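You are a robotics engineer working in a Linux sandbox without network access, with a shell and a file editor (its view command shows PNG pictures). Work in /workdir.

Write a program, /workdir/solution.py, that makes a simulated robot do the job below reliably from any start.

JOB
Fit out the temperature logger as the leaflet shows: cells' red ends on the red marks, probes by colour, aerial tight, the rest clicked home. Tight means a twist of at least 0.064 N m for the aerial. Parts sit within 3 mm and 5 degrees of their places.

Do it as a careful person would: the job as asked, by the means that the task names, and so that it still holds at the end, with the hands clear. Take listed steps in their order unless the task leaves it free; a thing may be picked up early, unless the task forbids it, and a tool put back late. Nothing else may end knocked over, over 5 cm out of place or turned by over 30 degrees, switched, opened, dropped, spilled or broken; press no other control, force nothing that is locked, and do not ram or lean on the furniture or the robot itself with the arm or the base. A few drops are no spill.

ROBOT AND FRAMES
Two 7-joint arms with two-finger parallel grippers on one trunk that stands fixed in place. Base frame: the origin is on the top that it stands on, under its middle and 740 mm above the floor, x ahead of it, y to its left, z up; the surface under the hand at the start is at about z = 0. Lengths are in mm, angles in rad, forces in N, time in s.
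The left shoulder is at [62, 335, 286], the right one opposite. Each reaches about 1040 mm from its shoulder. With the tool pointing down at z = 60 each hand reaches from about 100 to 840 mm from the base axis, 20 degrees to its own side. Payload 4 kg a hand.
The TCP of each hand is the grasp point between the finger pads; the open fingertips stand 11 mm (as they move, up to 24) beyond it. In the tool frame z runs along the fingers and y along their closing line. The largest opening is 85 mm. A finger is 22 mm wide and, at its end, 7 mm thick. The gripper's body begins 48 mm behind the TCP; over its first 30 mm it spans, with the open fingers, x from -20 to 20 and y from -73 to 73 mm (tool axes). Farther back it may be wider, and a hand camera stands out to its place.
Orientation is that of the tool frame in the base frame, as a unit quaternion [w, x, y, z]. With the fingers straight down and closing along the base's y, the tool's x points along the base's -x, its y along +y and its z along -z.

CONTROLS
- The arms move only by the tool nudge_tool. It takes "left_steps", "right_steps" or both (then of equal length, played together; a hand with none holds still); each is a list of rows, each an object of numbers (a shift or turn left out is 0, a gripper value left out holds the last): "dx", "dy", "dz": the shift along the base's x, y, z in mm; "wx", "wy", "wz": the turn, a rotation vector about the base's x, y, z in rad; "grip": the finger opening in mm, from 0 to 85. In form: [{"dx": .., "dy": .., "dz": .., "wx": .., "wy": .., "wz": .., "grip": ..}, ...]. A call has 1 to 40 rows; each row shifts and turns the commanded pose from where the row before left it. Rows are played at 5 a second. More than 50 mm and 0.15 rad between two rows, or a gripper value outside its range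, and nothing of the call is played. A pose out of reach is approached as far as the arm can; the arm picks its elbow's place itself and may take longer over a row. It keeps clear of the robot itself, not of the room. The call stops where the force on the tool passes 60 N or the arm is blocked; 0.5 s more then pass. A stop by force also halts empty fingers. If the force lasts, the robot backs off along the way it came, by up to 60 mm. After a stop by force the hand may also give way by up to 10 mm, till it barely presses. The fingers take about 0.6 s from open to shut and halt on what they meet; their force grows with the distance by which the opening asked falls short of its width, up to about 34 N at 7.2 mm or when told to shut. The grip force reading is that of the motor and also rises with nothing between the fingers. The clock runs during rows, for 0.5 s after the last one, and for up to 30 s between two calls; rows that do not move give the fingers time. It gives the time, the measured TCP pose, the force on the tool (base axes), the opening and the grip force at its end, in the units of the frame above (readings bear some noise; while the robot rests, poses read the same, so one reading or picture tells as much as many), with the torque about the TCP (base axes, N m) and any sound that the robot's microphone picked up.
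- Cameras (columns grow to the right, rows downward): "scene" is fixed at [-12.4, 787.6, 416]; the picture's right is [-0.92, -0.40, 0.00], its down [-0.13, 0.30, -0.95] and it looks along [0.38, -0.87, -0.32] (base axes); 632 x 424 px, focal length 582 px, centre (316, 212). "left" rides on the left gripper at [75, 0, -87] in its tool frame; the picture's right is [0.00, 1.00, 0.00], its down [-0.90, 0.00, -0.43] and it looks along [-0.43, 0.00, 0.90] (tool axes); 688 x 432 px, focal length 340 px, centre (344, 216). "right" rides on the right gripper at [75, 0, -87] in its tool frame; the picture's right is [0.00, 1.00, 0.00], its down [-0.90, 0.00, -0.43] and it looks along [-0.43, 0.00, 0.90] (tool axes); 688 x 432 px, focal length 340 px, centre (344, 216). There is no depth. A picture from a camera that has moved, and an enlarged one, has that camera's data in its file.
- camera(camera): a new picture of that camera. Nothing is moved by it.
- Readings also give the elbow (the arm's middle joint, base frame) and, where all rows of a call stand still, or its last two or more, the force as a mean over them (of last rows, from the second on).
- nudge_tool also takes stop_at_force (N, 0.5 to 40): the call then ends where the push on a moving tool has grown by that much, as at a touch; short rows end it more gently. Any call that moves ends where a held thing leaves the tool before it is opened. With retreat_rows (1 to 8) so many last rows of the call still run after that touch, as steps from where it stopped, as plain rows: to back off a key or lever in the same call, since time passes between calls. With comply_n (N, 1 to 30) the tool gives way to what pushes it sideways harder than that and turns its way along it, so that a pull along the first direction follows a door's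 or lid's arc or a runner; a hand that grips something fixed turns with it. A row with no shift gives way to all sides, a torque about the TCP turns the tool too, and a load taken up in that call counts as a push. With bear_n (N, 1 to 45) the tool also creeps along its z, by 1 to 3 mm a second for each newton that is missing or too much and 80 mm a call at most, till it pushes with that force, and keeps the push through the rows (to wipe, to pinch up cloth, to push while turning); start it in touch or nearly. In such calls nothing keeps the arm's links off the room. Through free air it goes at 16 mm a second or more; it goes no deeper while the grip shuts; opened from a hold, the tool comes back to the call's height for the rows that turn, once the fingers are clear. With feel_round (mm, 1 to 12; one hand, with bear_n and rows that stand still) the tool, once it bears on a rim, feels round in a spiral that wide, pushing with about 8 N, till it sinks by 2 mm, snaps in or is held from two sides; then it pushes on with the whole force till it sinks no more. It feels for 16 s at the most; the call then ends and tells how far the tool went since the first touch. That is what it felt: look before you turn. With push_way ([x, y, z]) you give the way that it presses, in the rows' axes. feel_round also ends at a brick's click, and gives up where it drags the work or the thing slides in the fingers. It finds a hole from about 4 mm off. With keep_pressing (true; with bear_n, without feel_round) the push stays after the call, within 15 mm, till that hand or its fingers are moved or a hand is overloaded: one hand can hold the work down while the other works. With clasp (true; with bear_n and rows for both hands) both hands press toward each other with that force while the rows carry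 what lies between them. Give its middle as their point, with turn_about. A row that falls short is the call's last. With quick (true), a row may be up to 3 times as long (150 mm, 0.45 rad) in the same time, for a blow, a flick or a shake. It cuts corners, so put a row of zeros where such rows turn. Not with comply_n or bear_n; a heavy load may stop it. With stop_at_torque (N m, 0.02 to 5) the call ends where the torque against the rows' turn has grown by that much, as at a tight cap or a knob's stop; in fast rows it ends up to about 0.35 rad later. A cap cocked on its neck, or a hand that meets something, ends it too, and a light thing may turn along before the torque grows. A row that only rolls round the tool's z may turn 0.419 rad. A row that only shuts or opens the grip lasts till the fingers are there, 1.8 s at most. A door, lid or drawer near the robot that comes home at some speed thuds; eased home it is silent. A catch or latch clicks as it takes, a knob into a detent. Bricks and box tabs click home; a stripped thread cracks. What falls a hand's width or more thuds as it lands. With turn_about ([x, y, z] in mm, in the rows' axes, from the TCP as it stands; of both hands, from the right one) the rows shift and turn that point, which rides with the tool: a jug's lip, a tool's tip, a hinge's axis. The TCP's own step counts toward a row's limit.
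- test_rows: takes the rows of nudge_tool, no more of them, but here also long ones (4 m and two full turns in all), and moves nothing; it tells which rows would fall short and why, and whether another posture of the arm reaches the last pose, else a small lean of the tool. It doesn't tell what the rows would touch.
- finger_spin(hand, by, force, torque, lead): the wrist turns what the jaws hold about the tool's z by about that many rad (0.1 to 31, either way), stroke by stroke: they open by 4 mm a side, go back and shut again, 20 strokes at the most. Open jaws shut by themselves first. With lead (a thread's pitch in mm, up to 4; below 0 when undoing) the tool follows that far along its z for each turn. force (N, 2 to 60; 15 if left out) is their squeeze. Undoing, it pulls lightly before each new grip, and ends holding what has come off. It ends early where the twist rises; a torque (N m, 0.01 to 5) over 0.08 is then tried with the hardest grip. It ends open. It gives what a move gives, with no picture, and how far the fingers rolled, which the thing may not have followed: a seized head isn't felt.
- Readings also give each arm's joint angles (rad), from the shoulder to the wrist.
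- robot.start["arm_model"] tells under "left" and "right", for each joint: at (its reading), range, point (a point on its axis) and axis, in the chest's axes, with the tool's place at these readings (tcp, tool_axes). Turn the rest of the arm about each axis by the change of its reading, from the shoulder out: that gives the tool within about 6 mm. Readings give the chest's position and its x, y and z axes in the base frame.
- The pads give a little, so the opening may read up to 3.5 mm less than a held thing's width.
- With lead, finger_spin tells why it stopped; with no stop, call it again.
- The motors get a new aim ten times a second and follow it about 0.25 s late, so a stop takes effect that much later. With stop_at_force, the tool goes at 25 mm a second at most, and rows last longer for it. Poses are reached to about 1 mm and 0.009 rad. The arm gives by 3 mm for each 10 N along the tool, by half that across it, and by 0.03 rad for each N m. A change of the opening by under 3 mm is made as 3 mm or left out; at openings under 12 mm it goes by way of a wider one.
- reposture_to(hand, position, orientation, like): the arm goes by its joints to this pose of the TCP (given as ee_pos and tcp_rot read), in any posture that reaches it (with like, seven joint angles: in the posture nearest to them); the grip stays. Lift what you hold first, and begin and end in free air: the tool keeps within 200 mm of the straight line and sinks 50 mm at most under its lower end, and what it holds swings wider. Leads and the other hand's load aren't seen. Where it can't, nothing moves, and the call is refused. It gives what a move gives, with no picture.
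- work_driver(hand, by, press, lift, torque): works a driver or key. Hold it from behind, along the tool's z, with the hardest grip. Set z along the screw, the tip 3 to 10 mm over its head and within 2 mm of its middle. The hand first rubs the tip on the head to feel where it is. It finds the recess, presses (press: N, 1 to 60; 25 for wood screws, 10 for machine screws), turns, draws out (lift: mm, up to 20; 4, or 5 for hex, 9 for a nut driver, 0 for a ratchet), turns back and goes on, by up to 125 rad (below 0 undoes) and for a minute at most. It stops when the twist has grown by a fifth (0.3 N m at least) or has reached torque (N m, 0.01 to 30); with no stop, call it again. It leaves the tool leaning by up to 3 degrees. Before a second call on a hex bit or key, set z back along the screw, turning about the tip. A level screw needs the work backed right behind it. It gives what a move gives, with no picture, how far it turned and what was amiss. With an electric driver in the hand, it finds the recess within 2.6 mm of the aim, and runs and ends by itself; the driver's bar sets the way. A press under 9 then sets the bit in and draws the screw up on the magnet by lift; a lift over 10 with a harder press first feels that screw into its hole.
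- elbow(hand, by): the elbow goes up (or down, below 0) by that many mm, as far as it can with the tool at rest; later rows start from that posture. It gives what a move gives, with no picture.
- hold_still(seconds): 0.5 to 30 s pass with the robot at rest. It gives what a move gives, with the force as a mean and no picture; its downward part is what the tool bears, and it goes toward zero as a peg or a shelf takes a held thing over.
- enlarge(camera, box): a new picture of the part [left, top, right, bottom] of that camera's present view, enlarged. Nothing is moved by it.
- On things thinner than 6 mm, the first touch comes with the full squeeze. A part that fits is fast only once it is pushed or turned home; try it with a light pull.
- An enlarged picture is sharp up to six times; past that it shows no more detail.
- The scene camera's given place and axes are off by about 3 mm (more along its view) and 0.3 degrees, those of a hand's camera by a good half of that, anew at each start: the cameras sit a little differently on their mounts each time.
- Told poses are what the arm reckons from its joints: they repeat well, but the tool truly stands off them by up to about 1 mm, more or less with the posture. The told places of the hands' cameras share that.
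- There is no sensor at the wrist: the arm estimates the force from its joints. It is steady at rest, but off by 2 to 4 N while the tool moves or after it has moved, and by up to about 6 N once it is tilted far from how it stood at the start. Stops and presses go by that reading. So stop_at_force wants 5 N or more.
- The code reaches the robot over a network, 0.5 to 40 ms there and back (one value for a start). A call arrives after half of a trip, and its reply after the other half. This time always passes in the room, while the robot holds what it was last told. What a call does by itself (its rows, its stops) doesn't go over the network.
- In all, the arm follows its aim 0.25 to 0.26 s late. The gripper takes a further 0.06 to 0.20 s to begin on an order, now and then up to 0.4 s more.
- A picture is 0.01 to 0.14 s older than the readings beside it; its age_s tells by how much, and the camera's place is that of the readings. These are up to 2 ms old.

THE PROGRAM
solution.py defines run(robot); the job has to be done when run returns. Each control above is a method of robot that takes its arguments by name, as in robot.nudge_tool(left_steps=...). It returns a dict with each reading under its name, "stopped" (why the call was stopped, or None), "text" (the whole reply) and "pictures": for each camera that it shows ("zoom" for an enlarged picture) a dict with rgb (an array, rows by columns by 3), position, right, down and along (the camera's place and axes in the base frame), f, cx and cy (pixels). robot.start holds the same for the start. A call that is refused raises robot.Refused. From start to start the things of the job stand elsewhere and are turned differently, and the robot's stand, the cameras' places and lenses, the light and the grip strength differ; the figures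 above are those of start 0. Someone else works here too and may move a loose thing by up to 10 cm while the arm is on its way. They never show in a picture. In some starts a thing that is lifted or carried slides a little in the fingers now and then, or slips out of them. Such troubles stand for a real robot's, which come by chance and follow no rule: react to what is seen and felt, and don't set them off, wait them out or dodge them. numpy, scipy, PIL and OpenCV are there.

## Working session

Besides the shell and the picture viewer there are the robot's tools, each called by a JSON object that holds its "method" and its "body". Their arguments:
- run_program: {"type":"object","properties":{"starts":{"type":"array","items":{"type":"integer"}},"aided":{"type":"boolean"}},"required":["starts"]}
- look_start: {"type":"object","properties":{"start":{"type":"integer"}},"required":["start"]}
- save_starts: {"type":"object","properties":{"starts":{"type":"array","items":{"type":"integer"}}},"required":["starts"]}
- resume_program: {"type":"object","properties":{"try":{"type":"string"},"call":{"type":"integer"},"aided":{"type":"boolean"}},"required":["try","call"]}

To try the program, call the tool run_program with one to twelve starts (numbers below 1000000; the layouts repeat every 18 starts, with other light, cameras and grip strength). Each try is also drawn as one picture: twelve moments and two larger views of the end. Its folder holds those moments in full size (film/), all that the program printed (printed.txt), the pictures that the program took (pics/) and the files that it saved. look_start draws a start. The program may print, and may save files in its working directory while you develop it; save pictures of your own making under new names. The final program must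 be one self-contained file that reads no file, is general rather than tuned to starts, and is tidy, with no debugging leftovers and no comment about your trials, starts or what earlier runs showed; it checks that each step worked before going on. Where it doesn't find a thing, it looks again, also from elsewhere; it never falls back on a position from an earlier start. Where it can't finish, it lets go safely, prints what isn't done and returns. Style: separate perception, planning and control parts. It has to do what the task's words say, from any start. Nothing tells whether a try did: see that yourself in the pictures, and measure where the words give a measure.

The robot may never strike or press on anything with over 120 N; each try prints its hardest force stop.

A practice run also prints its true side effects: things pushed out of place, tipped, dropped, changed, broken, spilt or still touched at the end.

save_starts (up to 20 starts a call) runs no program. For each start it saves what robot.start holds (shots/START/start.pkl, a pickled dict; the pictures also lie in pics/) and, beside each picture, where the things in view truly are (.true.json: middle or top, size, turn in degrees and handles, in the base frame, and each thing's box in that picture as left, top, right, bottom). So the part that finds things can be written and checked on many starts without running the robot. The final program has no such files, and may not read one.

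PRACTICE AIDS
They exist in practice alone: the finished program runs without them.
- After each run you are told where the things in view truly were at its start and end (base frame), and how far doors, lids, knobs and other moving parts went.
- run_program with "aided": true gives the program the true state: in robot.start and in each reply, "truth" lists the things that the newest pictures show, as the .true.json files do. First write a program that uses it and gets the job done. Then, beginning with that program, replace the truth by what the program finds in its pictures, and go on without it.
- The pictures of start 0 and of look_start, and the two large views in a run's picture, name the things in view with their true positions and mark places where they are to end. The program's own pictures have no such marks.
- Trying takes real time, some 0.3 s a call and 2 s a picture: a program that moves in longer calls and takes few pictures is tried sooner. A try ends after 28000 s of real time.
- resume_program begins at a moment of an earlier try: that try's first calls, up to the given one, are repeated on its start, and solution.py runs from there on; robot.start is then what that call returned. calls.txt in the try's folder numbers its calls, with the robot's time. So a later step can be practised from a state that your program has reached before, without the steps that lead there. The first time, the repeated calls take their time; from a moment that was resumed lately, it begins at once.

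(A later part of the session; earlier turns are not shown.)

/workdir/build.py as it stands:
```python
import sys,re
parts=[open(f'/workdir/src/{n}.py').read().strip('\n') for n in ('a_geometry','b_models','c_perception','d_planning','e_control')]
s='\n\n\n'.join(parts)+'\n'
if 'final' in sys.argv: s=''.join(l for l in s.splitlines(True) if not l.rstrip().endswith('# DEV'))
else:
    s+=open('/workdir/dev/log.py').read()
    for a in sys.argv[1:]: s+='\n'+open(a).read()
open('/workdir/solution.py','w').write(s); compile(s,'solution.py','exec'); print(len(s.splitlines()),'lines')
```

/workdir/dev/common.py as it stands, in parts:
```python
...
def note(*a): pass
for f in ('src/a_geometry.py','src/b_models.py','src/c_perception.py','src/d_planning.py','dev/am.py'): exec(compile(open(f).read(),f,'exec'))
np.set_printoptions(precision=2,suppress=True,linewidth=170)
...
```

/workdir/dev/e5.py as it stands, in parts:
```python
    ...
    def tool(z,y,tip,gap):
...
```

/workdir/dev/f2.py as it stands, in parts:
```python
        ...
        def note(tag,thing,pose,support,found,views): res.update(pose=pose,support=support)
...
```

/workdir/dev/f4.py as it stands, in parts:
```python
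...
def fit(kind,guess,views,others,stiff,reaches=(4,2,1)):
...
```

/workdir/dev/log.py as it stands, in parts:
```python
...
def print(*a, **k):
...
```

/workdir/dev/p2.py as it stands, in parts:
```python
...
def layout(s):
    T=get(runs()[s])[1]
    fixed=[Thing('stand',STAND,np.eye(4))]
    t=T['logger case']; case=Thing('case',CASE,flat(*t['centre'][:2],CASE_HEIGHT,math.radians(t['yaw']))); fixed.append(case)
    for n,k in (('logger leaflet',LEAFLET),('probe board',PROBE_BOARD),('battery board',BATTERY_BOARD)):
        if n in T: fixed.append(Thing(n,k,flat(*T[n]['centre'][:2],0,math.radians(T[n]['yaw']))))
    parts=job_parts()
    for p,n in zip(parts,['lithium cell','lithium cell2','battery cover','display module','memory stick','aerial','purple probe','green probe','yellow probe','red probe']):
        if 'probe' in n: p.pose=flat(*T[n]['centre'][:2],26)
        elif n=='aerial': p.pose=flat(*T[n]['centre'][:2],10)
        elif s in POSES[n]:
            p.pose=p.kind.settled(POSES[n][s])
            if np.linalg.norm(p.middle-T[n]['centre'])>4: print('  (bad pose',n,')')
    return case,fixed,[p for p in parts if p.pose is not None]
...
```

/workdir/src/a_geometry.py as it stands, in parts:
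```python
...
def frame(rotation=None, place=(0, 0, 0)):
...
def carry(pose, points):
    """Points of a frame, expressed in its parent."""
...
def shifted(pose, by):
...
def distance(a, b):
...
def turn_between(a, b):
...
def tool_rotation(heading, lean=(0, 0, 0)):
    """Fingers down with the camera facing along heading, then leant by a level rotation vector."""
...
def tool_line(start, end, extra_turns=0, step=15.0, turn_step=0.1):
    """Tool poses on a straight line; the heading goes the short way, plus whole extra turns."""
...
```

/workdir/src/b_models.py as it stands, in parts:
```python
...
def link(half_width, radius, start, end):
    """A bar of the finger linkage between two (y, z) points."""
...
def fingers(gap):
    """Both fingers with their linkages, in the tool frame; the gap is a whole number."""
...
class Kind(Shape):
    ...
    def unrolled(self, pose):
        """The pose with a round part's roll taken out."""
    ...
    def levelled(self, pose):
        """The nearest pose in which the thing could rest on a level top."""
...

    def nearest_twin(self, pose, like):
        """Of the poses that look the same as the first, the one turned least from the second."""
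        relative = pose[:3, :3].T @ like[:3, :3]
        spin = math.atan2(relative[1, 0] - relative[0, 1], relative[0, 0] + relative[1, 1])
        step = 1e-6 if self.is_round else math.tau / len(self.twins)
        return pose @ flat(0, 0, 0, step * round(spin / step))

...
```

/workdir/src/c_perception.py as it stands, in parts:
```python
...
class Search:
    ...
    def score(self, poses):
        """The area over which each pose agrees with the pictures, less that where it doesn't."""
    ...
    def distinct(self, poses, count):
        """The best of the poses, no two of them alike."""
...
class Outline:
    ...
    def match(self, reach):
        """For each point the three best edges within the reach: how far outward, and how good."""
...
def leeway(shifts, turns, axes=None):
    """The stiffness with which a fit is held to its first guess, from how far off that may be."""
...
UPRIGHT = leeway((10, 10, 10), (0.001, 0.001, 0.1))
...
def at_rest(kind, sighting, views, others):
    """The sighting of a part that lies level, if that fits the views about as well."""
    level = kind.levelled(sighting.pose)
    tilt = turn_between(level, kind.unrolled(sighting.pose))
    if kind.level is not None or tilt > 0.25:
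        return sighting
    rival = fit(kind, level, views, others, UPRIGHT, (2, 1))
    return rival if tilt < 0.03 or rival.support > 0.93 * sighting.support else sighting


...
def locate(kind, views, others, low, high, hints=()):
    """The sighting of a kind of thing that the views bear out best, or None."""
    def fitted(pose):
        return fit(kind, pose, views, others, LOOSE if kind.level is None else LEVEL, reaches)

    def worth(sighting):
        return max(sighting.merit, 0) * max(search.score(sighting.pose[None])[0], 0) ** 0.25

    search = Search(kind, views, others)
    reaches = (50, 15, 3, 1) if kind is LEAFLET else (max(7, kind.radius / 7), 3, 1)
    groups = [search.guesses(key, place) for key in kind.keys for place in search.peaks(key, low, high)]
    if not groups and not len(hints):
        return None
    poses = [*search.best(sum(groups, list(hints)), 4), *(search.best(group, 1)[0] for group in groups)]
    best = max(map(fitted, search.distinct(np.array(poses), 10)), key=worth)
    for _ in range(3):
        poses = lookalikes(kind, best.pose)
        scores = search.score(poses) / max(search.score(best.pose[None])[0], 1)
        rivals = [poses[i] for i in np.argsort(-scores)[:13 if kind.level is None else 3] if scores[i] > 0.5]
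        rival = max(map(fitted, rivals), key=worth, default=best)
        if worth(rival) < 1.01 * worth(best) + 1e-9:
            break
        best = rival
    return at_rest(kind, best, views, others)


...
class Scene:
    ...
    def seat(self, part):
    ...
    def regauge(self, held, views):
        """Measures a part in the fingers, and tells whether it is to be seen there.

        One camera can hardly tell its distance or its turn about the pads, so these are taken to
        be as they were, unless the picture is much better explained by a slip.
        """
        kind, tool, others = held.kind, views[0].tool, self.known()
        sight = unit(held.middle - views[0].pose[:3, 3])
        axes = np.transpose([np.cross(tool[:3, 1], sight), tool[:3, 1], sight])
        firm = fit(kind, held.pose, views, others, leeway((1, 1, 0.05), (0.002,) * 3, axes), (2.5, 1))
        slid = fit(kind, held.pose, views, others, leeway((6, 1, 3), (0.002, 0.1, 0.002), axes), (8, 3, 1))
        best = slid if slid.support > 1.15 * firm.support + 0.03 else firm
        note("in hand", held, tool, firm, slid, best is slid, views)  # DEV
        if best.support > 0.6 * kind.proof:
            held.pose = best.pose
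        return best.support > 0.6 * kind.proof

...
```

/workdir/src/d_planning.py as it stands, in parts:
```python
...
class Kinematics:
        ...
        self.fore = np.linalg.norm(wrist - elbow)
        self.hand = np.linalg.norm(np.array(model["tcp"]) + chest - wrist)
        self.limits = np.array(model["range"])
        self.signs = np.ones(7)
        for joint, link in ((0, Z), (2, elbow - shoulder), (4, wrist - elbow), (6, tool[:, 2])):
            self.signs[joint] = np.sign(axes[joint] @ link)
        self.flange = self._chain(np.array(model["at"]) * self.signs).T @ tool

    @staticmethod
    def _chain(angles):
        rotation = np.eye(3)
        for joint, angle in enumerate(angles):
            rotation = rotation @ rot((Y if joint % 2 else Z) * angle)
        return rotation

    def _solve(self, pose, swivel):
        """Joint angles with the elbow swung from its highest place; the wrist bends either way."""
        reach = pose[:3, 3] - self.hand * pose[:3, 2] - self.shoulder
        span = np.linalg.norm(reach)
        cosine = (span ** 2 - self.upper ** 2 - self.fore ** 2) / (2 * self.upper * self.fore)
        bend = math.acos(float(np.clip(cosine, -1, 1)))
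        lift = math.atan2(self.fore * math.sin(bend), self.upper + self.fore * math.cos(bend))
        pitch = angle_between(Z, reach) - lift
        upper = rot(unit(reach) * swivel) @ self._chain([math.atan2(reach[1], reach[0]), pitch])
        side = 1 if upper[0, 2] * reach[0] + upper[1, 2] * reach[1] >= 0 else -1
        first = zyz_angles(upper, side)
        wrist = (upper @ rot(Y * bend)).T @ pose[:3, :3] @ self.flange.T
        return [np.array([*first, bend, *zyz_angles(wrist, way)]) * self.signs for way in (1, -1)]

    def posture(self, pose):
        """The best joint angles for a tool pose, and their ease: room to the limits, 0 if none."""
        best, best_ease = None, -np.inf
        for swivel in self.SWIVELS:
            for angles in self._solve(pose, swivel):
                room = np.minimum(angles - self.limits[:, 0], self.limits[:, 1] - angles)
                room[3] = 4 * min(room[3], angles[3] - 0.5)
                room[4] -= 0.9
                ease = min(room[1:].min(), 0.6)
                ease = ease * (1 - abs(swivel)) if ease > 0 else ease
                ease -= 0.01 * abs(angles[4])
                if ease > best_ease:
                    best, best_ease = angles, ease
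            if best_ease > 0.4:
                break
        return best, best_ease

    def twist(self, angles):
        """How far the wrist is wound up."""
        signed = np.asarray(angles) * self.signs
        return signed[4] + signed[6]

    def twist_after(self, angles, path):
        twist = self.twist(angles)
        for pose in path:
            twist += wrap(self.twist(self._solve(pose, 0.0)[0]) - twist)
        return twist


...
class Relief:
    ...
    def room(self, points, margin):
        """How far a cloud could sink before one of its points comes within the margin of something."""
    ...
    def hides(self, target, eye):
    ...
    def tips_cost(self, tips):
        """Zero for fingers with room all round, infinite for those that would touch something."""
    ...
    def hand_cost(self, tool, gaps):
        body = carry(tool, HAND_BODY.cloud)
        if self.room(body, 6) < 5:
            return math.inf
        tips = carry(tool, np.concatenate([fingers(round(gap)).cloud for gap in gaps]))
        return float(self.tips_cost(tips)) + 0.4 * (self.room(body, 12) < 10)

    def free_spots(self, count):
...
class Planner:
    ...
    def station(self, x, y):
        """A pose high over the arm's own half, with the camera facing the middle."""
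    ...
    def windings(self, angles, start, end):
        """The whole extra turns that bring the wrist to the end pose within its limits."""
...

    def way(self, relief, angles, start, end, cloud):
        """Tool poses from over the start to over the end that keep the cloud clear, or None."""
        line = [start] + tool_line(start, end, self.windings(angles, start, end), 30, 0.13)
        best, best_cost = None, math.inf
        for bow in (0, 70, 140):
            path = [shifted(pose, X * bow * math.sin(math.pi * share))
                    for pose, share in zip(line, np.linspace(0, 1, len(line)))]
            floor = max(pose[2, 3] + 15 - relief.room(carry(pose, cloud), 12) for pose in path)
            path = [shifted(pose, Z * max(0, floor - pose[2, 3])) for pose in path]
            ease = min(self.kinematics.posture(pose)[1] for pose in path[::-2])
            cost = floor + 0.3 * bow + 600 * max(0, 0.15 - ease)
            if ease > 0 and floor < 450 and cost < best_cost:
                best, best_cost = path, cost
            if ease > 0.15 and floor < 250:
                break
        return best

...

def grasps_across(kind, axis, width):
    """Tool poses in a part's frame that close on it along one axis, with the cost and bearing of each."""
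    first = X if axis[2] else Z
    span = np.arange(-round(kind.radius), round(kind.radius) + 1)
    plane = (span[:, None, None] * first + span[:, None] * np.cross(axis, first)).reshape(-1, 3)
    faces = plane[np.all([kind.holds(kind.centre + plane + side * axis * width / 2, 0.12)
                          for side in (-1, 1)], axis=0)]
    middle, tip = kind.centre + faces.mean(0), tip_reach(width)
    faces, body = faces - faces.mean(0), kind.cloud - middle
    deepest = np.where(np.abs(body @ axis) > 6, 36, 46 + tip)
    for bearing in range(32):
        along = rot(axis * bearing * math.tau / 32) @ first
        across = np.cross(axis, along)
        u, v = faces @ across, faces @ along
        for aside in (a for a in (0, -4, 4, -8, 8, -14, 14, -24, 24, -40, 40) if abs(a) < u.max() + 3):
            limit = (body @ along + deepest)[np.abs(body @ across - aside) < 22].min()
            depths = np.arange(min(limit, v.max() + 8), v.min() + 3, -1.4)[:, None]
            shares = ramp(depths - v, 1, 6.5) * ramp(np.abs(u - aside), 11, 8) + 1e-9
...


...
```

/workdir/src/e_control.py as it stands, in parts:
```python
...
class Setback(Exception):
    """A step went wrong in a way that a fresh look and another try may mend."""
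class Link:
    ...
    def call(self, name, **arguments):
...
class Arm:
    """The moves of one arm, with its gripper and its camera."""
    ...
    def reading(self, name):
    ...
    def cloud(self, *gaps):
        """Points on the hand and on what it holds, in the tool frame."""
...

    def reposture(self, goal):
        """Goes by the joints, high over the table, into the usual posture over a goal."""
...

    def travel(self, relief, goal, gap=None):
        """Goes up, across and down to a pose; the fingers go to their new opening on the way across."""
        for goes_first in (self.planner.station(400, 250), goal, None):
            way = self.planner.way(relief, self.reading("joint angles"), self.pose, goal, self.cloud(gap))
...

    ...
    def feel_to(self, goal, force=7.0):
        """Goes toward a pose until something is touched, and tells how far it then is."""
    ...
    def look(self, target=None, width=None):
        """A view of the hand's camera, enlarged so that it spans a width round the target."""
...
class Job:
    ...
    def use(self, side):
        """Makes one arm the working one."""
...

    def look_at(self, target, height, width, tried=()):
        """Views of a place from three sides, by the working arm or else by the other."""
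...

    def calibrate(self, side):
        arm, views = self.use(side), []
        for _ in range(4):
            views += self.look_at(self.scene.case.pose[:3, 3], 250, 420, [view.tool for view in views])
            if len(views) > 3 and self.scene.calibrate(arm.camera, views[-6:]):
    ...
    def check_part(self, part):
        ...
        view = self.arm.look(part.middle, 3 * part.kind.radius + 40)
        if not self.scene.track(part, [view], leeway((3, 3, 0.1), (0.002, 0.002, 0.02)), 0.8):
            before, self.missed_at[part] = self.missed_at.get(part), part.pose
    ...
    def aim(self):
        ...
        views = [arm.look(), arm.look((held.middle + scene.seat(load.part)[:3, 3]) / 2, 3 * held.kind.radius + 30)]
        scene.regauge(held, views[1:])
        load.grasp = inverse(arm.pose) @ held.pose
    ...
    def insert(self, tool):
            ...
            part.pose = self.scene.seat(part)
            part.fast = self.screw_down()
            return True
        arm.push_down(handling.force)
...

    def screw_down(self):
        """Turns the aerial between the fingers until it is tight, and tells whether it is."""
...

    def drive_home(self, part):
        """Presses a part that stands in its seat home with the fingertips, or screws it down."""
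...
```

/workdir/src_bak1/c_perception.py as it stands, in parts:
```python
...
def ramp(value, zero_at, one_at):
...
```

```bash
cd /workdir && python - <<'EOF'
import re
def sub(path, old, new, count=1):
    s=open(path).read(); assert s.count(old)>=1, (path, old[:60]); open(path,'w').write(s.replace(old,new,count))
P='src/d_planning.py'
sub(P,'''        if self.room(body, 6) < 5:
            return math.inf
        tips = carry(tool, np.concatenate([fingers(round(gap)).cloud for gap in gaps]))
        return float(self.tips_cost(tips)) + 0.4 * (self.room(body, 12) < 10)
''','''        wide_room = self.room(body, 12)
        if self.room(body, 6) < 5 or wide_room < -250:
            return math.inf
        tips = carry(tool, np.concatenate([fingers(round(gap)).cloud for gap in gaps]))
        return float(self.tips_cost(tips)) + 0.4 * (wide_room < 10)
''')
s=open(P).read()
a=s.index('    def way(self, relief'); b=s.index('def grasps_across')
s=s[:a]+'''    @staticmethod
    def in_the_open(pose, share=1.0):
        """The pose drawn by a share of the way toward the middle of the table."""
        return shifted(pose, share * ((380, 0, 0) - pose[:3, 3]) * (1, 0.4, 0))

    def way(self, relief, angles, start, end, cloud):
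        """Tool poses from over the start to over the end that keep the cloud clear, or None."""
        turns, best, best_cost = self.windings(angles, start, end), None, math.inf
        for margin, pull in ((12, 0), (12, 0.4), (12, 1), (6, 0.4), (6, 1)):
            first, last = self.in_the_open(start, pull), self.in_the_open(end, pull)
            path = [start, *tool_line(first, last, turns, 30, 0.13)]
            if pull:
                path[1:] = *tool_line(start, first, 0, 30), *path[1:], *tool_line(last, end, 0, 30)
            floor = max(pose[2, 3] + 15 - relief.room(carry(pose, cloud), margin) for pose in path)
            if floor > 450:
                continue
            path = [shifted(pose, Z * max(0, floor - pose[2, 3])) for pose in path]
            ease = min(self.kinematics.posture(pose)[1] for pose in path[::-2])
            cost = floor + 50 * pull + 30 * (12 - margin) + 600 * max(0, 0.15 - ease)
            if ease > 0 and cost < best_cost:
                best, best_cost = path, cost
            if ease > 0.15 and floor < 250:
                break
        return best

    def can_tour(self, relief, angles, poses, cloud):
        """Whether there is a way from each of the poses to the next."""
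        for start, end in itertools.pairwise(poses):
            if self.way(relief, angles, start, end, cloud) is None:
                return False
            angles = self.kinematics.posture(end)[0]
        return True

    def lookouts(self, relief, start, target, height, tried=()):
        """Sets of three tool poses whose camera sees the target from different sides, with their costs."""
        for heading in np.arange(12) * math.tau / 12:
            rotation = tool_rotation(heading)
            for rise in (0, 50, 110, 180):
                eyes = [target + (height + rise) * (rot(Z * heading) @ (-back, aside, 1))
                        for back, aside in ((0.12, -0.38), (0.65, 0), (0.12, 0.38))]
                poses = [frame(rotation, eye - rotation @ CAMERA_PLACE) for eye in eyes]
                cost = 3 * sum(relief.hand_cost(shifted(pose, -10 * Z), (85,)) for pose in poses)
                cost += sum(map(self.reach_cost, poses)) if math.isfinite(cost) else 0
                if math.isfinite(cost):
                    cost += rise / 80 + 0.2 * turn_between(start, poses[0])
                    cost += sum(2 * relief.hides(target, eye) for eye in eyes)
                    cost += sum(3 * max(0, 1.6 - turn_between(old, poses[0])) for old in tried)
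                    yield cost, min(poses, poses[::-1], key=lambda way: distance(start, way[0]))
                    break


'''+s[b:]
open(P,'w').write(s)

C='src/e_control.py'
sub(C,'''        for goes_first in (self.planner.station(400, 250), goal, None):''','''        for goes_first in (self.planner.station(400, 250), self.planner.in_the_open(goal), None):''')
s=open(C).read()
a=s.index('    def look_at(self'); b=s.index('    def calibrate(self, side)')
s=s[:a]+'''    def look_at(self, target, height, width, tried=(), switch_cost=2.5):
        """Views of a place from three sides, by the working arm unless the other sees it much better."""
        relief, options = self.relief(), []
        for arm in sorted(self.arms.values(), key=lambda arm: arm is not self.arm):
            extra = 0 if arm is self.arm else switch_cost
            if all(cost > extra for cost, _, _ in options):
                options += [(cost + extra, arm, poses)
                            for cost, poses in arm.planner.lookouts(relief, arm.pose, target, height, tried)]
        options.sort(key=lambda option: option[0])
        tours = (option for option in options[:6] if option[1].can_tour(relief, option[2]))
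        for _, arm, poses in itertools.chain(tours, options):
            self.use(arm.side)
            views = []
            for pose in poses:
                arm.travel(relief, pose, Arm.OPEN)
                views.append(arm.look(target, width))
            return views
        raise Setback("there is no place to look from")

'''+s[b:]
open(C,'w').write(s)
sub(C,'''    def reposture(self, goal):''','''    def can_tour(self, relief, poses):
        return self.planner.can_tour(relief, self.reading("joint angles"), [self.pose, *poses], self.cloud(self.OPEN))

    def reposture(self, goal):''')
sub(C,'''            views += self.look_at(self.scene.case.pose[:3, 3], 250, 420, [view.tool for view in views])''',
'''            views += self.look_at(self.scene.case.pose[:3, 3], 250, 420, [view.tool for view in views], math.inf)''')
sub(C,'''leeway((3, 3, 0.1), (0.002, 0.002, 0.02)), 0.8):''','''leeway((3, 3, 0.1), (0.002, 0.002, 0.02)), 0.7):''')
sub(C,'''        scene.regauge(held, views[1:])''','''        scene.regauge(held, views)''')
sub(C,'''            part.fast = self.screw_down()
            return True''','''            part.fast = self.screw_down(tool)
            return True''')
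sub(C,'''            part.fast = self.screw_down()
''','''            part.fast = self.screw_down(shifted(hold.tool, self.scene.seat(part)[:3, 3] - standing[:3, 3]))
''')
s=open(C).read()
a=s.index('    def screw_down(self'); b=s.index('    def drive_home(self')
s=s[:a]+'''    def screw_down(self, tool):
        """Turns the aerial between the fingers, down to a tool pose, and tells whether it ends tight."""
        arm = self.arm
        arm.load = None
        for torque in (0.12, 0.12, 0.12, 0.08):
            reply = self.link.call("finger_spin", hand=arm.side, by=31, force=20, torque=torque, lead=1.25)
            note("spin", reply["stopped"], reply.get("fingers rolled"), arm.pose[2, 3] - tool[2, 3], arm.gap)  # DEV
            if reply["stopped"]:
                break
            arm.feel_to(shifted(arm.pose, Z * np.clip(tool[2, 3] - arm.pose[2, 3], -5, 0)), 5)
        return "twist" in str(reply["stopped"])

'''+s[b:]
open(C,'w').write(s)

V='src/c_perception.py'
sub(V,'''slid if slid.support > 1.15 * firm.support + 0.03 else firm''','''slid if slid.support > 1.35 * firm.support + 0.04 else firm''')
sub(V,'''        return max(sighting.merit, 0) * max(search.score(sighting.pose[None])[0], 0) ** 0.25
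''','''        colour_score = max(search.score(sighting.pose[None])[0], 0)
        return max(sighting.merit, 0) * colour_score ** 0.25 * (1 - 0.15 * ramp(kind.slant(sighting.pose), 0.1, 0.25))
''')
sub(V,'''    level = kind.levelled(sighting.pose)
    tilt = turn_between(level, kind.unrolled(sighting.pose))
    if kind.level is not None or tilt > 0.25:
        return sighting
    rival = fit(kind, level, views, others, UPRIGHT, (2, 1))
    return rival if tilt < 0.03 or''','''    slant = kind.slant(sighting.pose)
    if kind.level is not None or slant > 0.25:
        return sighting
    rival = fit(kind, kind.levelled(sighting.pose), views, others, UPRIGHT, (2, 1))
    return rival if slant < 0.03 or''')
sub(V,'''    best = max(map(fitted, search.distinct(np.array(poses), 10)), key=worth)''','''    poses = [*search.distinct(np.array(poses), 10), *(hints if len(hints) == 1 else ())]
    best = max(map(fitted, poses), key=worth)''')
sub('src/b_models.py','''    def nearest_twin(self''','''    def slant(self, pose):
        """How far the thing is turned from that pose of rest."""
        return turn_between(self.levelled(pose), self.unrolled(pose))

    def nearest_twin(self''')
EOF
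python build.py && python dev/f4.py 016_start55 38 | tail -4; sed -i 's/p.kind.settled(POSES\[n\]\[s\])/p.kind.levelled(POSES[n][s])/' dev/p2.py; (time dev/par.sh dev/f2.py) 2>&1 | grep -o "^[0-9]* \|\*\*[^;]*;\|real.*" | tr '\n' ' '
```

```text
2128 lines
tilt 0 -> 0 [-0.2  0.3 -0.9] 0.52 1017 merit 323
hint
tilt 0 -> 4 [0.1 0.6 1.3] 0.63 831 merit 357
tilt 0 -> 4 [0.1 0.6 1.3] 0.63 831 merit 356
36  **second /3 0.37 [-34.  12.   6.]#9 1s; 37  38  **display/3 0.29 [10. -1. -5.]#18 4s; 39  **battery/6 0.27 [-57.  13.  -7.]#6 2s; **battery/6 0.27 [-57.  13.  -7.]#15 2s; 40  41  42  43  **purple /6 0.26 [ -7. -21. -13.]#13 2s; 44  45  **memory /3 0.55 [ -3. -11.   3.]#12 2s; 46  47  48  49  **battery/6 0.27 [-67.   3.  -6.]#6 1s; **battery/6 0.27 [-67.   3.  -6.]#15 2s; 50  51  52  53  real	8m8.501s 
```

```bash
cd /workdir && python - <<'EOF'
def sub(path, old, new, count=1):
    s=open(path).read(); assert s.count(old)>=1, (path, old[:60]); open(path,'w').write(s.replace(old,new,count))
sub('src/e_control.py','''        options.sort(key=lambda option: option[0])
        tours = (option for option in options[:6] if option[1].can_tour(relief, option[2]))
        for _, arm, poses in itertools.chain(tours, options):
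            self.use(arm.side)
            views = []
            for pose in poses:
                arm.travel(relief, pose, Arm.OPEN)
                views.append(arm.look(target, width))
            return views
        raise Setback("there is no place to look from")
''','''        if not options:
            raise Setback("there is no place to look from")
        options = [(arm, poses) for _, arm, poses in sorted(options, key=lambda option: option[0])]
        arm, poses = next(((arm, poses) for arm, poses in options[:6] if arm.can_tour(relief, poses)), options[0])
        self.use(arm.side)
        views = []
        for pose in poses:
            arm.travel(relief, pose, Arm.OPEN)
            views.append(arm.look(target, width))
        return views
''')
EOF
python build.py
```

```text
2128 lines
```

{"method": "run_program", "body": {"starts": [73,74,75,76,78,79,80,81,85], "aided": true}}

```text
start 73: the program ran to its end; ended at 1209 s after 706 calls; force stops 0; side effects: none; picture: runs/019_start73/film.png
truly, at the start (base frame, mm): logger case middle [172.0, 111.0, 29.0], turned 69.0 degrees; lithium cell middle [233.0, 525.0, 13.0], turned -180.0 degrees; lithium cell middle [316.0, 365.0, 23.0], turned 4.0 degrees; battery cover middle [337.0, 423.0, 27.0], turned 143.0 degrees; display module middle [235.0, -100.0, 22.0], turned -54.0 degrees; memory stick middle [333.0, -251.0, 6.0], turned -113.0 degrees; aerial middle [233.0, -191.0, 53.0], turned -90.0 degrees; red probe middle [287.0, -122.0, 55.0], turned -90.0 degrees; yellow probe middle [287.0, -198.0, 55.0], turned -90.0 degrees; green probe middle [287.0, -84.0, 55.0], turned -90.0 degrees; purple probe middle [287.0, -160.0, 55.0], turned -90.0 degrees;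 logger leaflet middle [510.0, 15.0, 133.0], turned -92.0 degrees; probe board middle [229.0, -141.0, 13.0], turned -90.0 degrees; battery board middle [278.0, 354.0, 7.0], turned -81.0 degrees
truly, at the end (base frame, mm): logger case middle [173.0, 111.0, 29.0], turned 69.0 degrees; battery cover middle [218.0, 93.0, 52.0], turned 69.0 degrees; display module middle [155.0, 59.0, 40.0], turned 69.0 degrees; memory stick middle [186.0, 138.0, 48.0], turned 69.0 degrees; aerial middle [164.0, 205.0, 82.0], turned -113.0 degrees; red probe middle [103.0, 49.0, 65.0], turned -85.0 degrees; yellow probe middle [117.0, 84.0, 65.0], turned -93.0 degrees; green probe middle [130.0, 119.0, 65.0], turned -97.0 degrees; purple probe middle [144.0, 154.0, 65.0], turned -83.0 degrees; battery board middle [278.0, 354.0, 7.0], turned -81.0 degrees
[339 531s] no way right False [167.7 144.5  96.3]r[ 26.9 144.1  -8.3] [-1.632, 1.365, -0.995, 2.29, 1.065, 0.007, 0.93] 
Setback: reposture_to was refused: it found no way there; nothing moved.
[368 577s] no way right False [167.7 144.5  96.3]r[ 26.9 144.1  -8.3] [-1.623, 1.351, -0.976, 2.302, 0.878, -0.03, 1.115] 
Setback: reposture_to was refused: it found no way there; nothing moved.
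[394 618s] no way right False [167.7 144.5  96.3]r[ 26.9 144.1  -8.3] [-1.632, 1.365, -0.979, 2.3, 0.66, -0.031, 1.332] 
[466 730s] no way right False [ 460.7 -400.7  123.9]r[  69.9 -165.9    0. ] [-0.7, 0.71, -0.799, 1.494, 0.531, 1.169, 1.377] 
All parts are fitted.

start 74: the program ran to its end; ended at 1138 s after 666 calls; force stops 0; side effects: none; picture: runs/019_start74/film.png
truly, at the start (base frame, mm): logger case middle [213.0, 102.0, 29.0], turned -156.0 degrees; lithium cell middle [237.0, 416.0, 23.0], turned 136.0 degrees; lithium cell middle [196.0, 283.0, 23.0], turned -85.0 degrees; battery cover middle [329.0, 416.0, 26.0], turned 75.0 degrees; display module middle [183.0, -73.0, 22.0], turned 81.0 degrees; memory stick middle [350.0, -185.0, 6.0], turned -24.0 degrees; aerial middle [241.0, -197.0, 53.0], turned -98.0 degrees; red probe middle [304.0, -136.0, 55.0], turned -98.0 degrees; yellow probe middle [293.0, -211.0, 55.0], turned -98.0 degrees; green probe middle [309.0, -98.0, 55.0], turned -98.0 degrees; purple probe middle [298.0, -173.0, 55.0], turned -98.0 degrees; logger leaflet middle [494.0, 194.0, 133.0], turned -94.0 degrees; probe board middle [244.0, -147.0, 13.0], turned -98.0 degrees; battery board middle [262.0, 342.0, 7.0], turned -79.0 degrees
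truly, at the end (base frame, mm): logger case middle [213.0, 102.0, 29.0], turned -156.0 degrees; battery cover middle [193.0, 147.0, 52.0], turned -156.0 degrees; display module middle [262.0, 127.0, 40.0], turned -156.0 degrees; memory stick middle [184.0, 92.0, 48.0], turned -156.0 degrees; aerial middle [153.0, 29.0, 82.0], turned -97.0 degrees; red probe middle [307.0, 98.0, 65.0], turned -99.0 degrees; yellow probe middle [272.0, 82.0, 65.0], turned -92.0 degrees; green probe middle [237.0, 67.0, 65.0], turned -131.0 degrees; purple probe middle [202.0, 51.0, 65.0], turned -92.0 degrees; battery board middle [262.0, 342.0, 7.0], turned -79.0 degrees
Setback: there is no room to take hold of the second cell.
[363 585s] no way right False [192.1  74.9  93.4]r[-131.8   85.2   40.1] [-1.663, 1.482, -1.168, 2.19, 1.004, 0.3, 0.848] 
All parts are fitted.

start 75: the program ran to its end; ended at 1050 s after 631 calls; force stops 0; side effects: none; picture: runs/019_start75/film.png
truly, at the start (base frame, mm): logger case middle [278.0, 12.0, 29.0], turned 100.0 degrees; lithium cell middle [341.0, 291.0, 23.0], turned -12.0 degrees; lithium cell middle [317.0, 195.0, 23.0], turned 0.0 degrees; battery cover middle [413.0, 241.0, 26.0], turned -102.0 degrees; display module middle [278.0, -184.0, 17.0], turned 16.0 degrees; memory stick middle [438.0, -170.0, 13.0], turned 80.0 degrees; aerial middle [373.0, -311.0, 53.0], turned -78.0 degrees; red probe middle [411.0, -232.0, 55.0], turned -78.0 degrees; yellow probe middle [427.0, -306.0, 55.0], turned -78.0 degrees; green probe middle [403.0, -195.0, 55.0], turned -78.0 degrees; purple probe middle [419.0, -269.0, 55.0], turned -78.0 degrees; logger leaflet middle [606.0, -29.0, 133.0], turned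 -97.0 degrees; battery board middle [368.0, 250.0, 7.0], turned -102.0 degrees
truly, at the end (base frame, mm): logger case middle [278.0, 12.0, 29.0], turned 100.0 degrees; battery cover middle [327.0, 20.0, 52.0], turned -80.0 degrees; display module middle [291.0, -42.0, 40.0], turned 100.0 degrees; memory stick middle [276.0, 41.0, 48.0], turned 100.0 degrees; aerial middle [222.0, 87.0, 82.0], turned -24.0 degrees; red probe middle [252.0, -78.0, 65.0], turned -69.0 degrees; yellow probe middle [245.0, -41.0, 65.0], turned -58.0 degrees; green probe middle [238.0, -4.0, 65.0], turned -77.0 degrees; purple probe middle [232.0, 34.0, 65.0], turned -81.0 degrees
All parts are fitted.

start 76: the program ran to its end; ended at 1017 s after 623 calls; force stops 0; side effects: none; picture: runs/019_start76/film.png
truly, at the start (base frame, mm): logger case middle [307.0, -5.0, 29.0], turned -151.0 degrees; lithium cell middle [334.0, 390.0, 13.0], turned -5.0 degrees; lithium cell middle [334.0, 296.0, 23.0], turned -11.0 degrees; battery cover middle [418.0, 302.0, 28.0], turned 90.0 degrees; display module middle [354.0, -155.0, 17.0], turned 175.0 degrees; memory stick middle [280.0, -164.0, 6.0], turned -33.0 degrees; aerial middle [367.0, -322.0, 53.0], turned -95.0 degrees; red probe middle [426.0, -258.0, 55.0], turned -95.0 degrees; yellow probe middle [420.0, -333.0, 55.0], turned -95.0 degrees; green probe middle [430.0, -220.0, 55.0], turned -95.0 degrees; purple probe middle [423.0, -296.0, 55.0], turned -95.0 degrees; logger leaflet middle [595.0, 3.0, 133.0], turned -85.0 degrees; battery board middle [360.0, 288.0, 7.0], turned -93.0 degrees; probe board middle [367.0, -272.0, 13.0], turned -95.0 degrees
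truly, at the end (base frame, mm): logger case middle [307.0, -5.0, 29.0], turned -151.0 degrees; battery cover middle [283.0, 37.0, 52.0], turned 29.0 degrees; display module middle [354.0, 24.0, 40.0], turned -151.0 degrees; memory stick middle [279.0, -17.0, 48.0], turned -152.0 degrees; aerial middle [254.0, -83.0, 82.0], turned -88.0 degrees; red probe middle [401.0, -1.0, 65.0], turned -65.0 degrees; yellow probe middle [368.0, -19.0, 65.0], turned -100.0 degrees; green probe middle [334.0, -38.0, 65.0], turned -113.0 degrees; purple probe middle [301.0, -57.0, 65.0], turned -89.0 degrees; battery board middle [360.0, 288.0, 7.0], turned -93.0 degrees
All parts are fitted.

start 78: the program ran to its end; ended at 1001 s after 591 calls; force stops 0; side effects: none; picture: runs/019_start78/film.png
truly, at the start (base frame, mm): logger case middle [366.0, 88.0, 29.0], turned -72.0 degrees; lithium cell middle [323.0, 399.0, 23.0], turned -2.0 degrees; lithium cell middle [281.0, 319.0, 23.0], turned -65.0 degrees; battery cover middle [456.0, 417.0, 21.0], turned 124.0 degrees; display module middle [355.0, -109.0, 22.0], turned -114.0 degrees; memory stick middle [259.0, -106.0, 6.0], turned 159.0 degrees; aerial middle [349.0, -208.0, 53.0], turned -98.0 degrees; red probe middle [413.0, -147.0, 55.0], turned -98.0 degrees; yellow probe middle [402.0, -223.0, 55.0], turned -98.0 degrees; green probe middle [418.0, -110.0, 55.0], turned -98.0 degrees; purple probe middle [407.0, -185.0, 55.0], turned -98.0 degrees; logger leaflet middle [586.0, 80.0, 133.0], turned -90.0 degrees; probe board middle [353.0, -158.0, 13.0], turned -98.0 degrees; battery board middle [357.0, 362.0, 7.0], turned -92.0 degrees
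truly, at the end (base frame, mm): logger case middle [366.0, 88.0, 29.0], turned -73.0 degrees; battery cover middle [319.0, 73.0, 52.0], turned 107.0 degrees; display module middle [347.0, 139.0, 40.0], turned -72.0 degrees; memory stick middle [372.0, 59.0, 48.0], turned -72.0 degrees; aerial middle [431.0, 20.0, 82.0], turned 169.0 degrees; red probe middle [381.0, 180.0, 65.0], turned -85.0 degrees; yellow probe middle [392.0, 144.0, 65.0], turned -95.0 degrees; green probe middle [404.0, 108.0, 65.0], turned -91.0 degrees; purple probe middle [415.0, 72.0, 65.0], turned -96.0 degrees; battery board middle [356.0, 362.0, 7.0], turned -92.0 degrees
[295 471s] no way right True [ 414.9 -467.6   54.3]r[-131.9  -54.6  -70.5] [-2.55, -0.764, -1.747, 2.164, -0.906, 1.045, 0.255] 
All parts are fitted.

start 79: the program ran to its end; ended at 1010 s after 593 calls; force stops 0; side effects: none; picture: runs/019_start79/film.png
truly, at the start (base frame, mm): logger case middle [336.0, -35.0, 29.0], turned 58.0 degrees; lithium cell middle [342.0, 395.0, 13.0], turned -177.0 degrees; lithium cell middle [302.0, 180.0, 23.0], turned -90.0 degrees; battery cover middle [454.0, 272.0, 21.0], turned -75.0 degrees; display module middle [362.0, -310.0, 22.0], turned -110.0 degrees; memory stick middle [348.0, -229.0, 13.0], turned -155.0 degrees; aerial middle [365.0, -376.0, 53.0], turned -87.0 degrees; red probe middle [415.0, -304.0, 55.0], turned -87.0 degrees; yellow probe middle [419.0, -380.0, 55.0], turned -87.0 degrees; green probe middle [413.0, -266.0, 55.0], turned -87.0 degrees; purple probe middle [417.0, -342.0, 55.0], turned -87.0 degrees; logger leaflet middle [588.0, -46.0, 133.0], turned -89.0 degrees; probe board middle [358.0, -326.0, 13.0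], turned -87.0 degrees; battery board middle [364.0, 203.0, 7.0], turned -89.0 degrees
truly, at the end (base frame, mm): logger case middle [336.0, -35.0, 29.0], turned 58.0 degrees; battery cover middle [378.0, -61.0, 52.0], turned -122.0 degrees; display module middle [310.0, -83.0, 40.0], turned 58.0 degrees; memory stick middle [354.0, -11.0, 48.0], turned 58.0 degrees; aerial middle [345.0, 59.0, 82.0], turned -92.0 degrees; red probe middle [256.0, -84.0, 65.0], turned -141.0 degrees; yellow probe middle [276.0, -52.0, 65.0], turned -93.0 degrees; green probe middle [296.0, -19.0, 65.0], turned -87.0 degrees; purple probe middle [316.0, 13.0, 65.0], turned -91.0 degrees; probe board middle [358.0, -326.0, 13.0], turned -87.0 degrees
[132 222s] no way left True [302.3 476.8 125.3]r[  90.  -155.9   -0. ] [-2.69, -0.258, -2.414, 2.346, -0.297, 0.623, 2.595] 
All parts are fitted.

start 80: the program ran to its end; ended at 1003 s after 599 calls; force stops 0; side effects: none; picture: runs/019_start80/film.png
truly, at the start (base frame, mm): logger case middle [338.0, 96.0, 29.0], turned -158.0 degrees; lithium cell middle [367.0, 357.0, 23.0], turned 69.0 degrees; lithium cell middle [261.0, 256.0, 13.0], turned 131.0 degrees; battery cover middle [451.0, 297.0, 23.0], turned 89.0 degrees; display module middle [278.0, -134.0, 22.0], turned -149.0 degrees; memory stick middle [395.0, -263.0, 6.0], turned 59.0 degrees; aerial middle [362.0, -205.0, 53.0], turned -90.0 degrees; red probe middle [416.0, -136.0, 55.0], turned -90.0 degrees; yellow probe middle [416.0, -212.0, 55.0], turned -90.0 degrees; green probe middle [416.0, -98.0, 55.0], turned -90.0 degrees; purple probe middle [416.0, -174.0, 55.0], turned -90.0 degrees; logger leaflet middle [613.0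, 68.0, 133.0], turned -96.0 degrees; probe board middle [358.0, -155.0, 13.0], turned -90.0 degrees; battery board middle [370.0, 351.0, 7.0], turned -92.0 degrees
truly, at the end (base frame, mm): logger case middle [338.0, 96.0, 29.0], turned -158.0 degrees; battery cover middle [319.0, 142.0, 52.0], turned 22.0 degrees; display module middle [388.0, 120.0, 40.0], turned -158.0 degrees; memory stick middle [309.0, 88.0, 48.0], turned -158.0 degrees; aerial middle [276.0, 26.0, 82.0], turned -93.0 degrees; red probe middle [431.0, 89.0, 65.0], turned -2.0 degrees; yellow probe middle [396.0, 75.0, 65.0], turned -96.0 degrees; green probe middle [361.0, 61.0, 65.0], turned -127.0 degrees; purple probe middle [326.0, 46.0, 65.0], turned -87.0 degrees; battery board middle [370.0, 351.0, 7.0], turned -92.0 degrees
Setback: the first cell slipped out of the fingers.
All parts are fitted.

start 81: the program ran to its end; ended at 1066 s after 621 calls; force stops 0; side effects: none; picture: runs/019_start81/film.png
truly, at the start (base frame, mm): logger case middle [299.0, 4.0, 29.0], turned 162.0 degrees; lithium cell middle [317.0, 276.0, 23.0], turned -5.0 degrees; lithium cell middle [267.0, 214.0, 23.0], turned -67.0 degrees; battery cover middle [392.0, 280.0, 26.0], turned -108.0 degrees; display module middle [255.0, -238.0, 17.0], turned -90.0 degrees; memory stick middle [452.0, -241.0, 6.0], turned -4.0 degrees; aerial middle [361.0, -319.0, 53.0], turned -89.0 degrees; red probe middle [413.0, -249.0, 55.0], turned -89.0 degrees; yellow probe middle [415.0, -325.0, 55.0], turned -89.0 degrees; green probe middle [412.0, -211.0, 55.0], turned -89.0 degrees; purple probe middle [414.0, -287.0, 55.0], turned -89.0 degrees; logger leaflet middle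 [587.0, 116.0, 133.0], turned -81.0 degrees; probe board middle [356.0, -269.0, 13.0], turned -89.0 degrees
truly, at the end (base frame, mm): logger case middle [299.0, 4.0, 29.0], turned 162.0 degrees; battery cover middle [315.0, 51.0, 52.0], turned 162.0 degrees; display module middle [353.0, -10.0, 40.0], turned 162.0 degrees; memory stick middle [272.0, 16.0, 48.0], turned 162.0 degrees; aerial middle [206.0, -9.0, 82.0], turned -92.0 degrees; red probe middle [366.0, -62.0, 65.0], turned -83.0 degrees; yellow probe middle [330.0, -50.0, 65.0], turned -94.0 degrees; green probe middle [294.0, -38.0, 65.0], turned -45.0 degrees; purple probe middle [258.0, -26.0, 65.0], turned -78.0 degrees
All parts are fitted.

start 85: the program ran to its end; ended at 1118 s after 623 calls; force stops 0; side effects: none; picture: runs/019_start85/film.png
truly, at the start (base frame, mm): logger case middle [191.0, -31.0, 29.0], turned 17.0 degrees; lithium cell middle [231.0, 441.0, 13.0], turned -166.0 degrees; lithium cell middle [251.0, 168.0, 23.0], turned -174.0 degrees; battery cover middle [322.0, 233.0, 26.0], turned -95.0 degrees; display module middle [274.0, -197.0, 22.0], turned -99.0 degrees; memory stick middle [151.0, -220.0, 6.0], turned -4.0 degrees; aerial middle [285.0, -296.0, 53.0], turned -84.0 degrees; red probe middle [331.0, -222.0, 55.0], turned -84.0 degrees; yellow probe middle [339.0, -298.0, 55.0], turned -84.0 degrees; green probe middle [327.0, -184.0, 55.0], turned -84.0 degrees; purple probe middle [335.0, -260.0, 55.0], turned -84.0 degrees; logger leaflet middle [522.0, 86.0, 133.0], turned -87.0 degrees; probe board middle [275.0, -247.0, 13.0], turned -84.0 degrees
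truly, at the end (base frame, mm): logger case middle [191.0, -31.0, 29.0], turned 17.0 degrees; battery cover middle [206.0, -78.0, 52.0], turned -162.0 degrees; display module middle [140.0, -51.0, 40.0], turned 18.0 degrees; memory stick middle [221.0, -25.0, 48.0], turned -163.0 degrees; aerial middle [259.0, 34.0, 82.0], turned -84.0 degrees; red probe middle [99.0, -16.0, 65.0], turned -46.0 degrees; yellow probe middle [135.0, -5.0, 65.0], turned -86.0 degrees; green probe middle [171.0, 6.0, 65.0], turned -128.0 degrees; purple probe middle [207.0, 18.0, 65.0], turned -134.0 degrees
Setback: the memory stick is no longer where it was.
[335 565s] no way right False [216.1  -8.1  93.7]r[ 89.1 121.3 -27. ] [-1.496, 1.257, -0.888, 2.239, -0.885, 0.154, 2.686] 
All parts are fitted.
```

```bash
cd /workdir; cat > dev/sum.sh <<'EOF'
#!/bin/bash
# one line per move with anything unusual
for d in runs/$1_start*; do python3 - $d <<'PY'
import sys,re
d=sys.argv[1]; out=[]; cur=None
LIM={'cell':9.5,'cover':22,'display':9.5,'stick':8.5,'aerial':6,'probe':8.5}
for l in open(d+'/log.txt'):
    m=re.match(r'\[(\d+)[^\]]*\] (.*)',l)
    if not m: continue
    n,t=m.groups(); nums=lambda s:[float(x) for x in re.search(r'\[(.*?)\]',s).group(1).split()]
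    if t.startswith('move'):
        cur=re.match(r'move (.*?) (left|right)',t).group(1); lean=re.search(r'lean (\S+)',t).group(1); cost=float(re.search(r'cost (\S+)',t).group(1))
        tag=f"{cur}({lean})"
        if cost>3: out.append(f"{n}:{tag} cost{cost}")
    elif t.startswith('touch'):
        v=nums(t)
        if v[2]>LIM[cur.split()[-1]]: out.append(f"{n}:{tag} touch{v[2]}")
    elif t.startswith('felt'): out.append(f"{n}:felt{nums(t)} clicks{t.split()[-1]}")
    elif t.startswith('pushed') and t.split()[-1]=='0': out.append(f"{n}:{tag} noclick{nums(t)[2]}")
    elif t.startswith('in hand') and 'SLID' in t: out.append(f"{n}:{tag} SLID")
    elif t.startswith('pressed'): out.append(f"{n}:{t[:50]}")
    elif t.startswith('spin'): out.append('spin'+('T' if 'twist' in t else '-')+'/'.join(t.split()[-3:-1]))
    elif t.startswith('Setback') or t.startswith('Not fit'): out.append(f"{n}:{t[:70]}")
    elif t.startswith(('short','no way')): out.append(f"{n}:{t[:18]}")
    elif t.startswith(('find','track')) and ' False ' in t and int(n)>90: out.append(f"{n}:miss {t.split('[')[0]}{re.search(r'(\S+) False',t).group(1)}")
    elif t.startswith('misfit') and t.split()[-1]=='True':
        a,b,c=map(float,t.split()[-4:-1])
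        if a>1.5 or abs(b)>1.8 or c>0.04: out.append(f"{n}:{t}")
    elif t.startswith('reply') and re.search('thud|crack|overload|blocked',t): out.append(f"{n}:{t[:90]}")
print(d.split('start')[1],'; '.join(out))
PY
done
EOF
chmod +x dev/sum.sh; dev/sum.sh 019
```

```text
73 330:memory stick(57,34) cost3.69; 339:no way right False; 340:Setback: reposture_to was refused: it found no way there; nothing move; 354:memory stick(58,34) cost3.7; 368:no way right False; 369:Setback: reposture_to was refused: it found no way there; nothing move; 384:memory stick(57,34) cost3.67; 394:no way right False; 466:no way right False; spin-17.98/3.65; spinT0.72/3.65; 543:purple probe(0,0) touch11.1; 588:green probe(0,0) touch11.2; 677:red probe(0,0) touch12.4; 679:red probe(0,0) noclick11.8; 681:felt[-0.3, -0.1, -0.3] clicks1
74 170:second cell(19,11) noclick-0.7; 181:Setback: there is no room to take hold of the second cell.; 201:pressed second cell [-0.   1.3 -2.7] ; 363:no way right False; spin-17.98/6.09; spinT3.56/6.59; 474:purple probe(0,0) touch12.3; 523:green probe(0,0) touch13.4; 525:green probe(0,0) noclick6.4; 527:felt[2.2, -0.2, 3.2] clicks0; 549:pressed green probe [ 0.2 -1.  -5.4] 
75 377:memory stick(56,34) touch8.9; 390:misfit memory stick 0.70 0.42 0.06 True ; 424:aerial(0,0) touch9.1; spin-17.98/7.80; spinT6.16/7.10; 473:purple probe(0,0) touch10.8; 518:green probe(0,0) touch9.4; 606:red probe(0,0) touch10.1
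76 338:memory stick(45,45) cost3.37; 363:memory stick(45,45) touch9.0; spin-17.98/1.73; spinT0.54/1.33; 550:yellow probe(0,0) touch11.7
78 189:cover(14,0) SLID; 294:memory stick(56,34) cost3.03; 295:no way right True ; 373:aerial(0,0) touch8.9; spin-14.31/7.02; spinT6.72/8.82; 515:yellow probe(0,0) touch8.6
79 132:no way left True [; 306:memory stick(56,34) cost3.11; spin-17.80/4.03; spinT0.73/3.13; 429:purple probe(0,0) touch10.6; 569:red probe(11,11) touch12.5
80 103:Setback: the first cell slipped out of the fingers.; 307:memory stick(45,45) cost3.23; spin-17.80/4.26; spinT3.77/4.66; 425:purple probe(0,0) touch14.1; 427:purple probe(0,0) noclick10.8; 429:felt[0.7, -0.2, 0.9] clicks1; 521:yellow probe(0,0) touch9.8
81 191:cover(0,0) SLID; 367:memory stick(57,34) touch9.7; 369:memory stick(57,34) noclick5.9; 371:felt[1.6, -2.4, 0.3] clicks1; 382:misfit memory stick 0.93 0.99 0.05 True ; spin-15.53/3.47; spinT3.37/2.47; 504:green probe(0,0) touch9.9; 597:red probe(0,0) touch12.8
85 283:miss track memory stick 0.02; 283:Setback: the memory stick is no longer where it was.; 335:no way right False; 374:aerial(0,0) cost3.12; spin-12.91/1.94; spinT7.70/5.64; 450:purple probe(0,0) touch8.9; 493:green probe(0,0) touch12.0; 495:green probe(0,0) noclick9.4; 497:felt[-0.8, 0.1, -0.5] clicks1; 612:miss track display 0.24
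```

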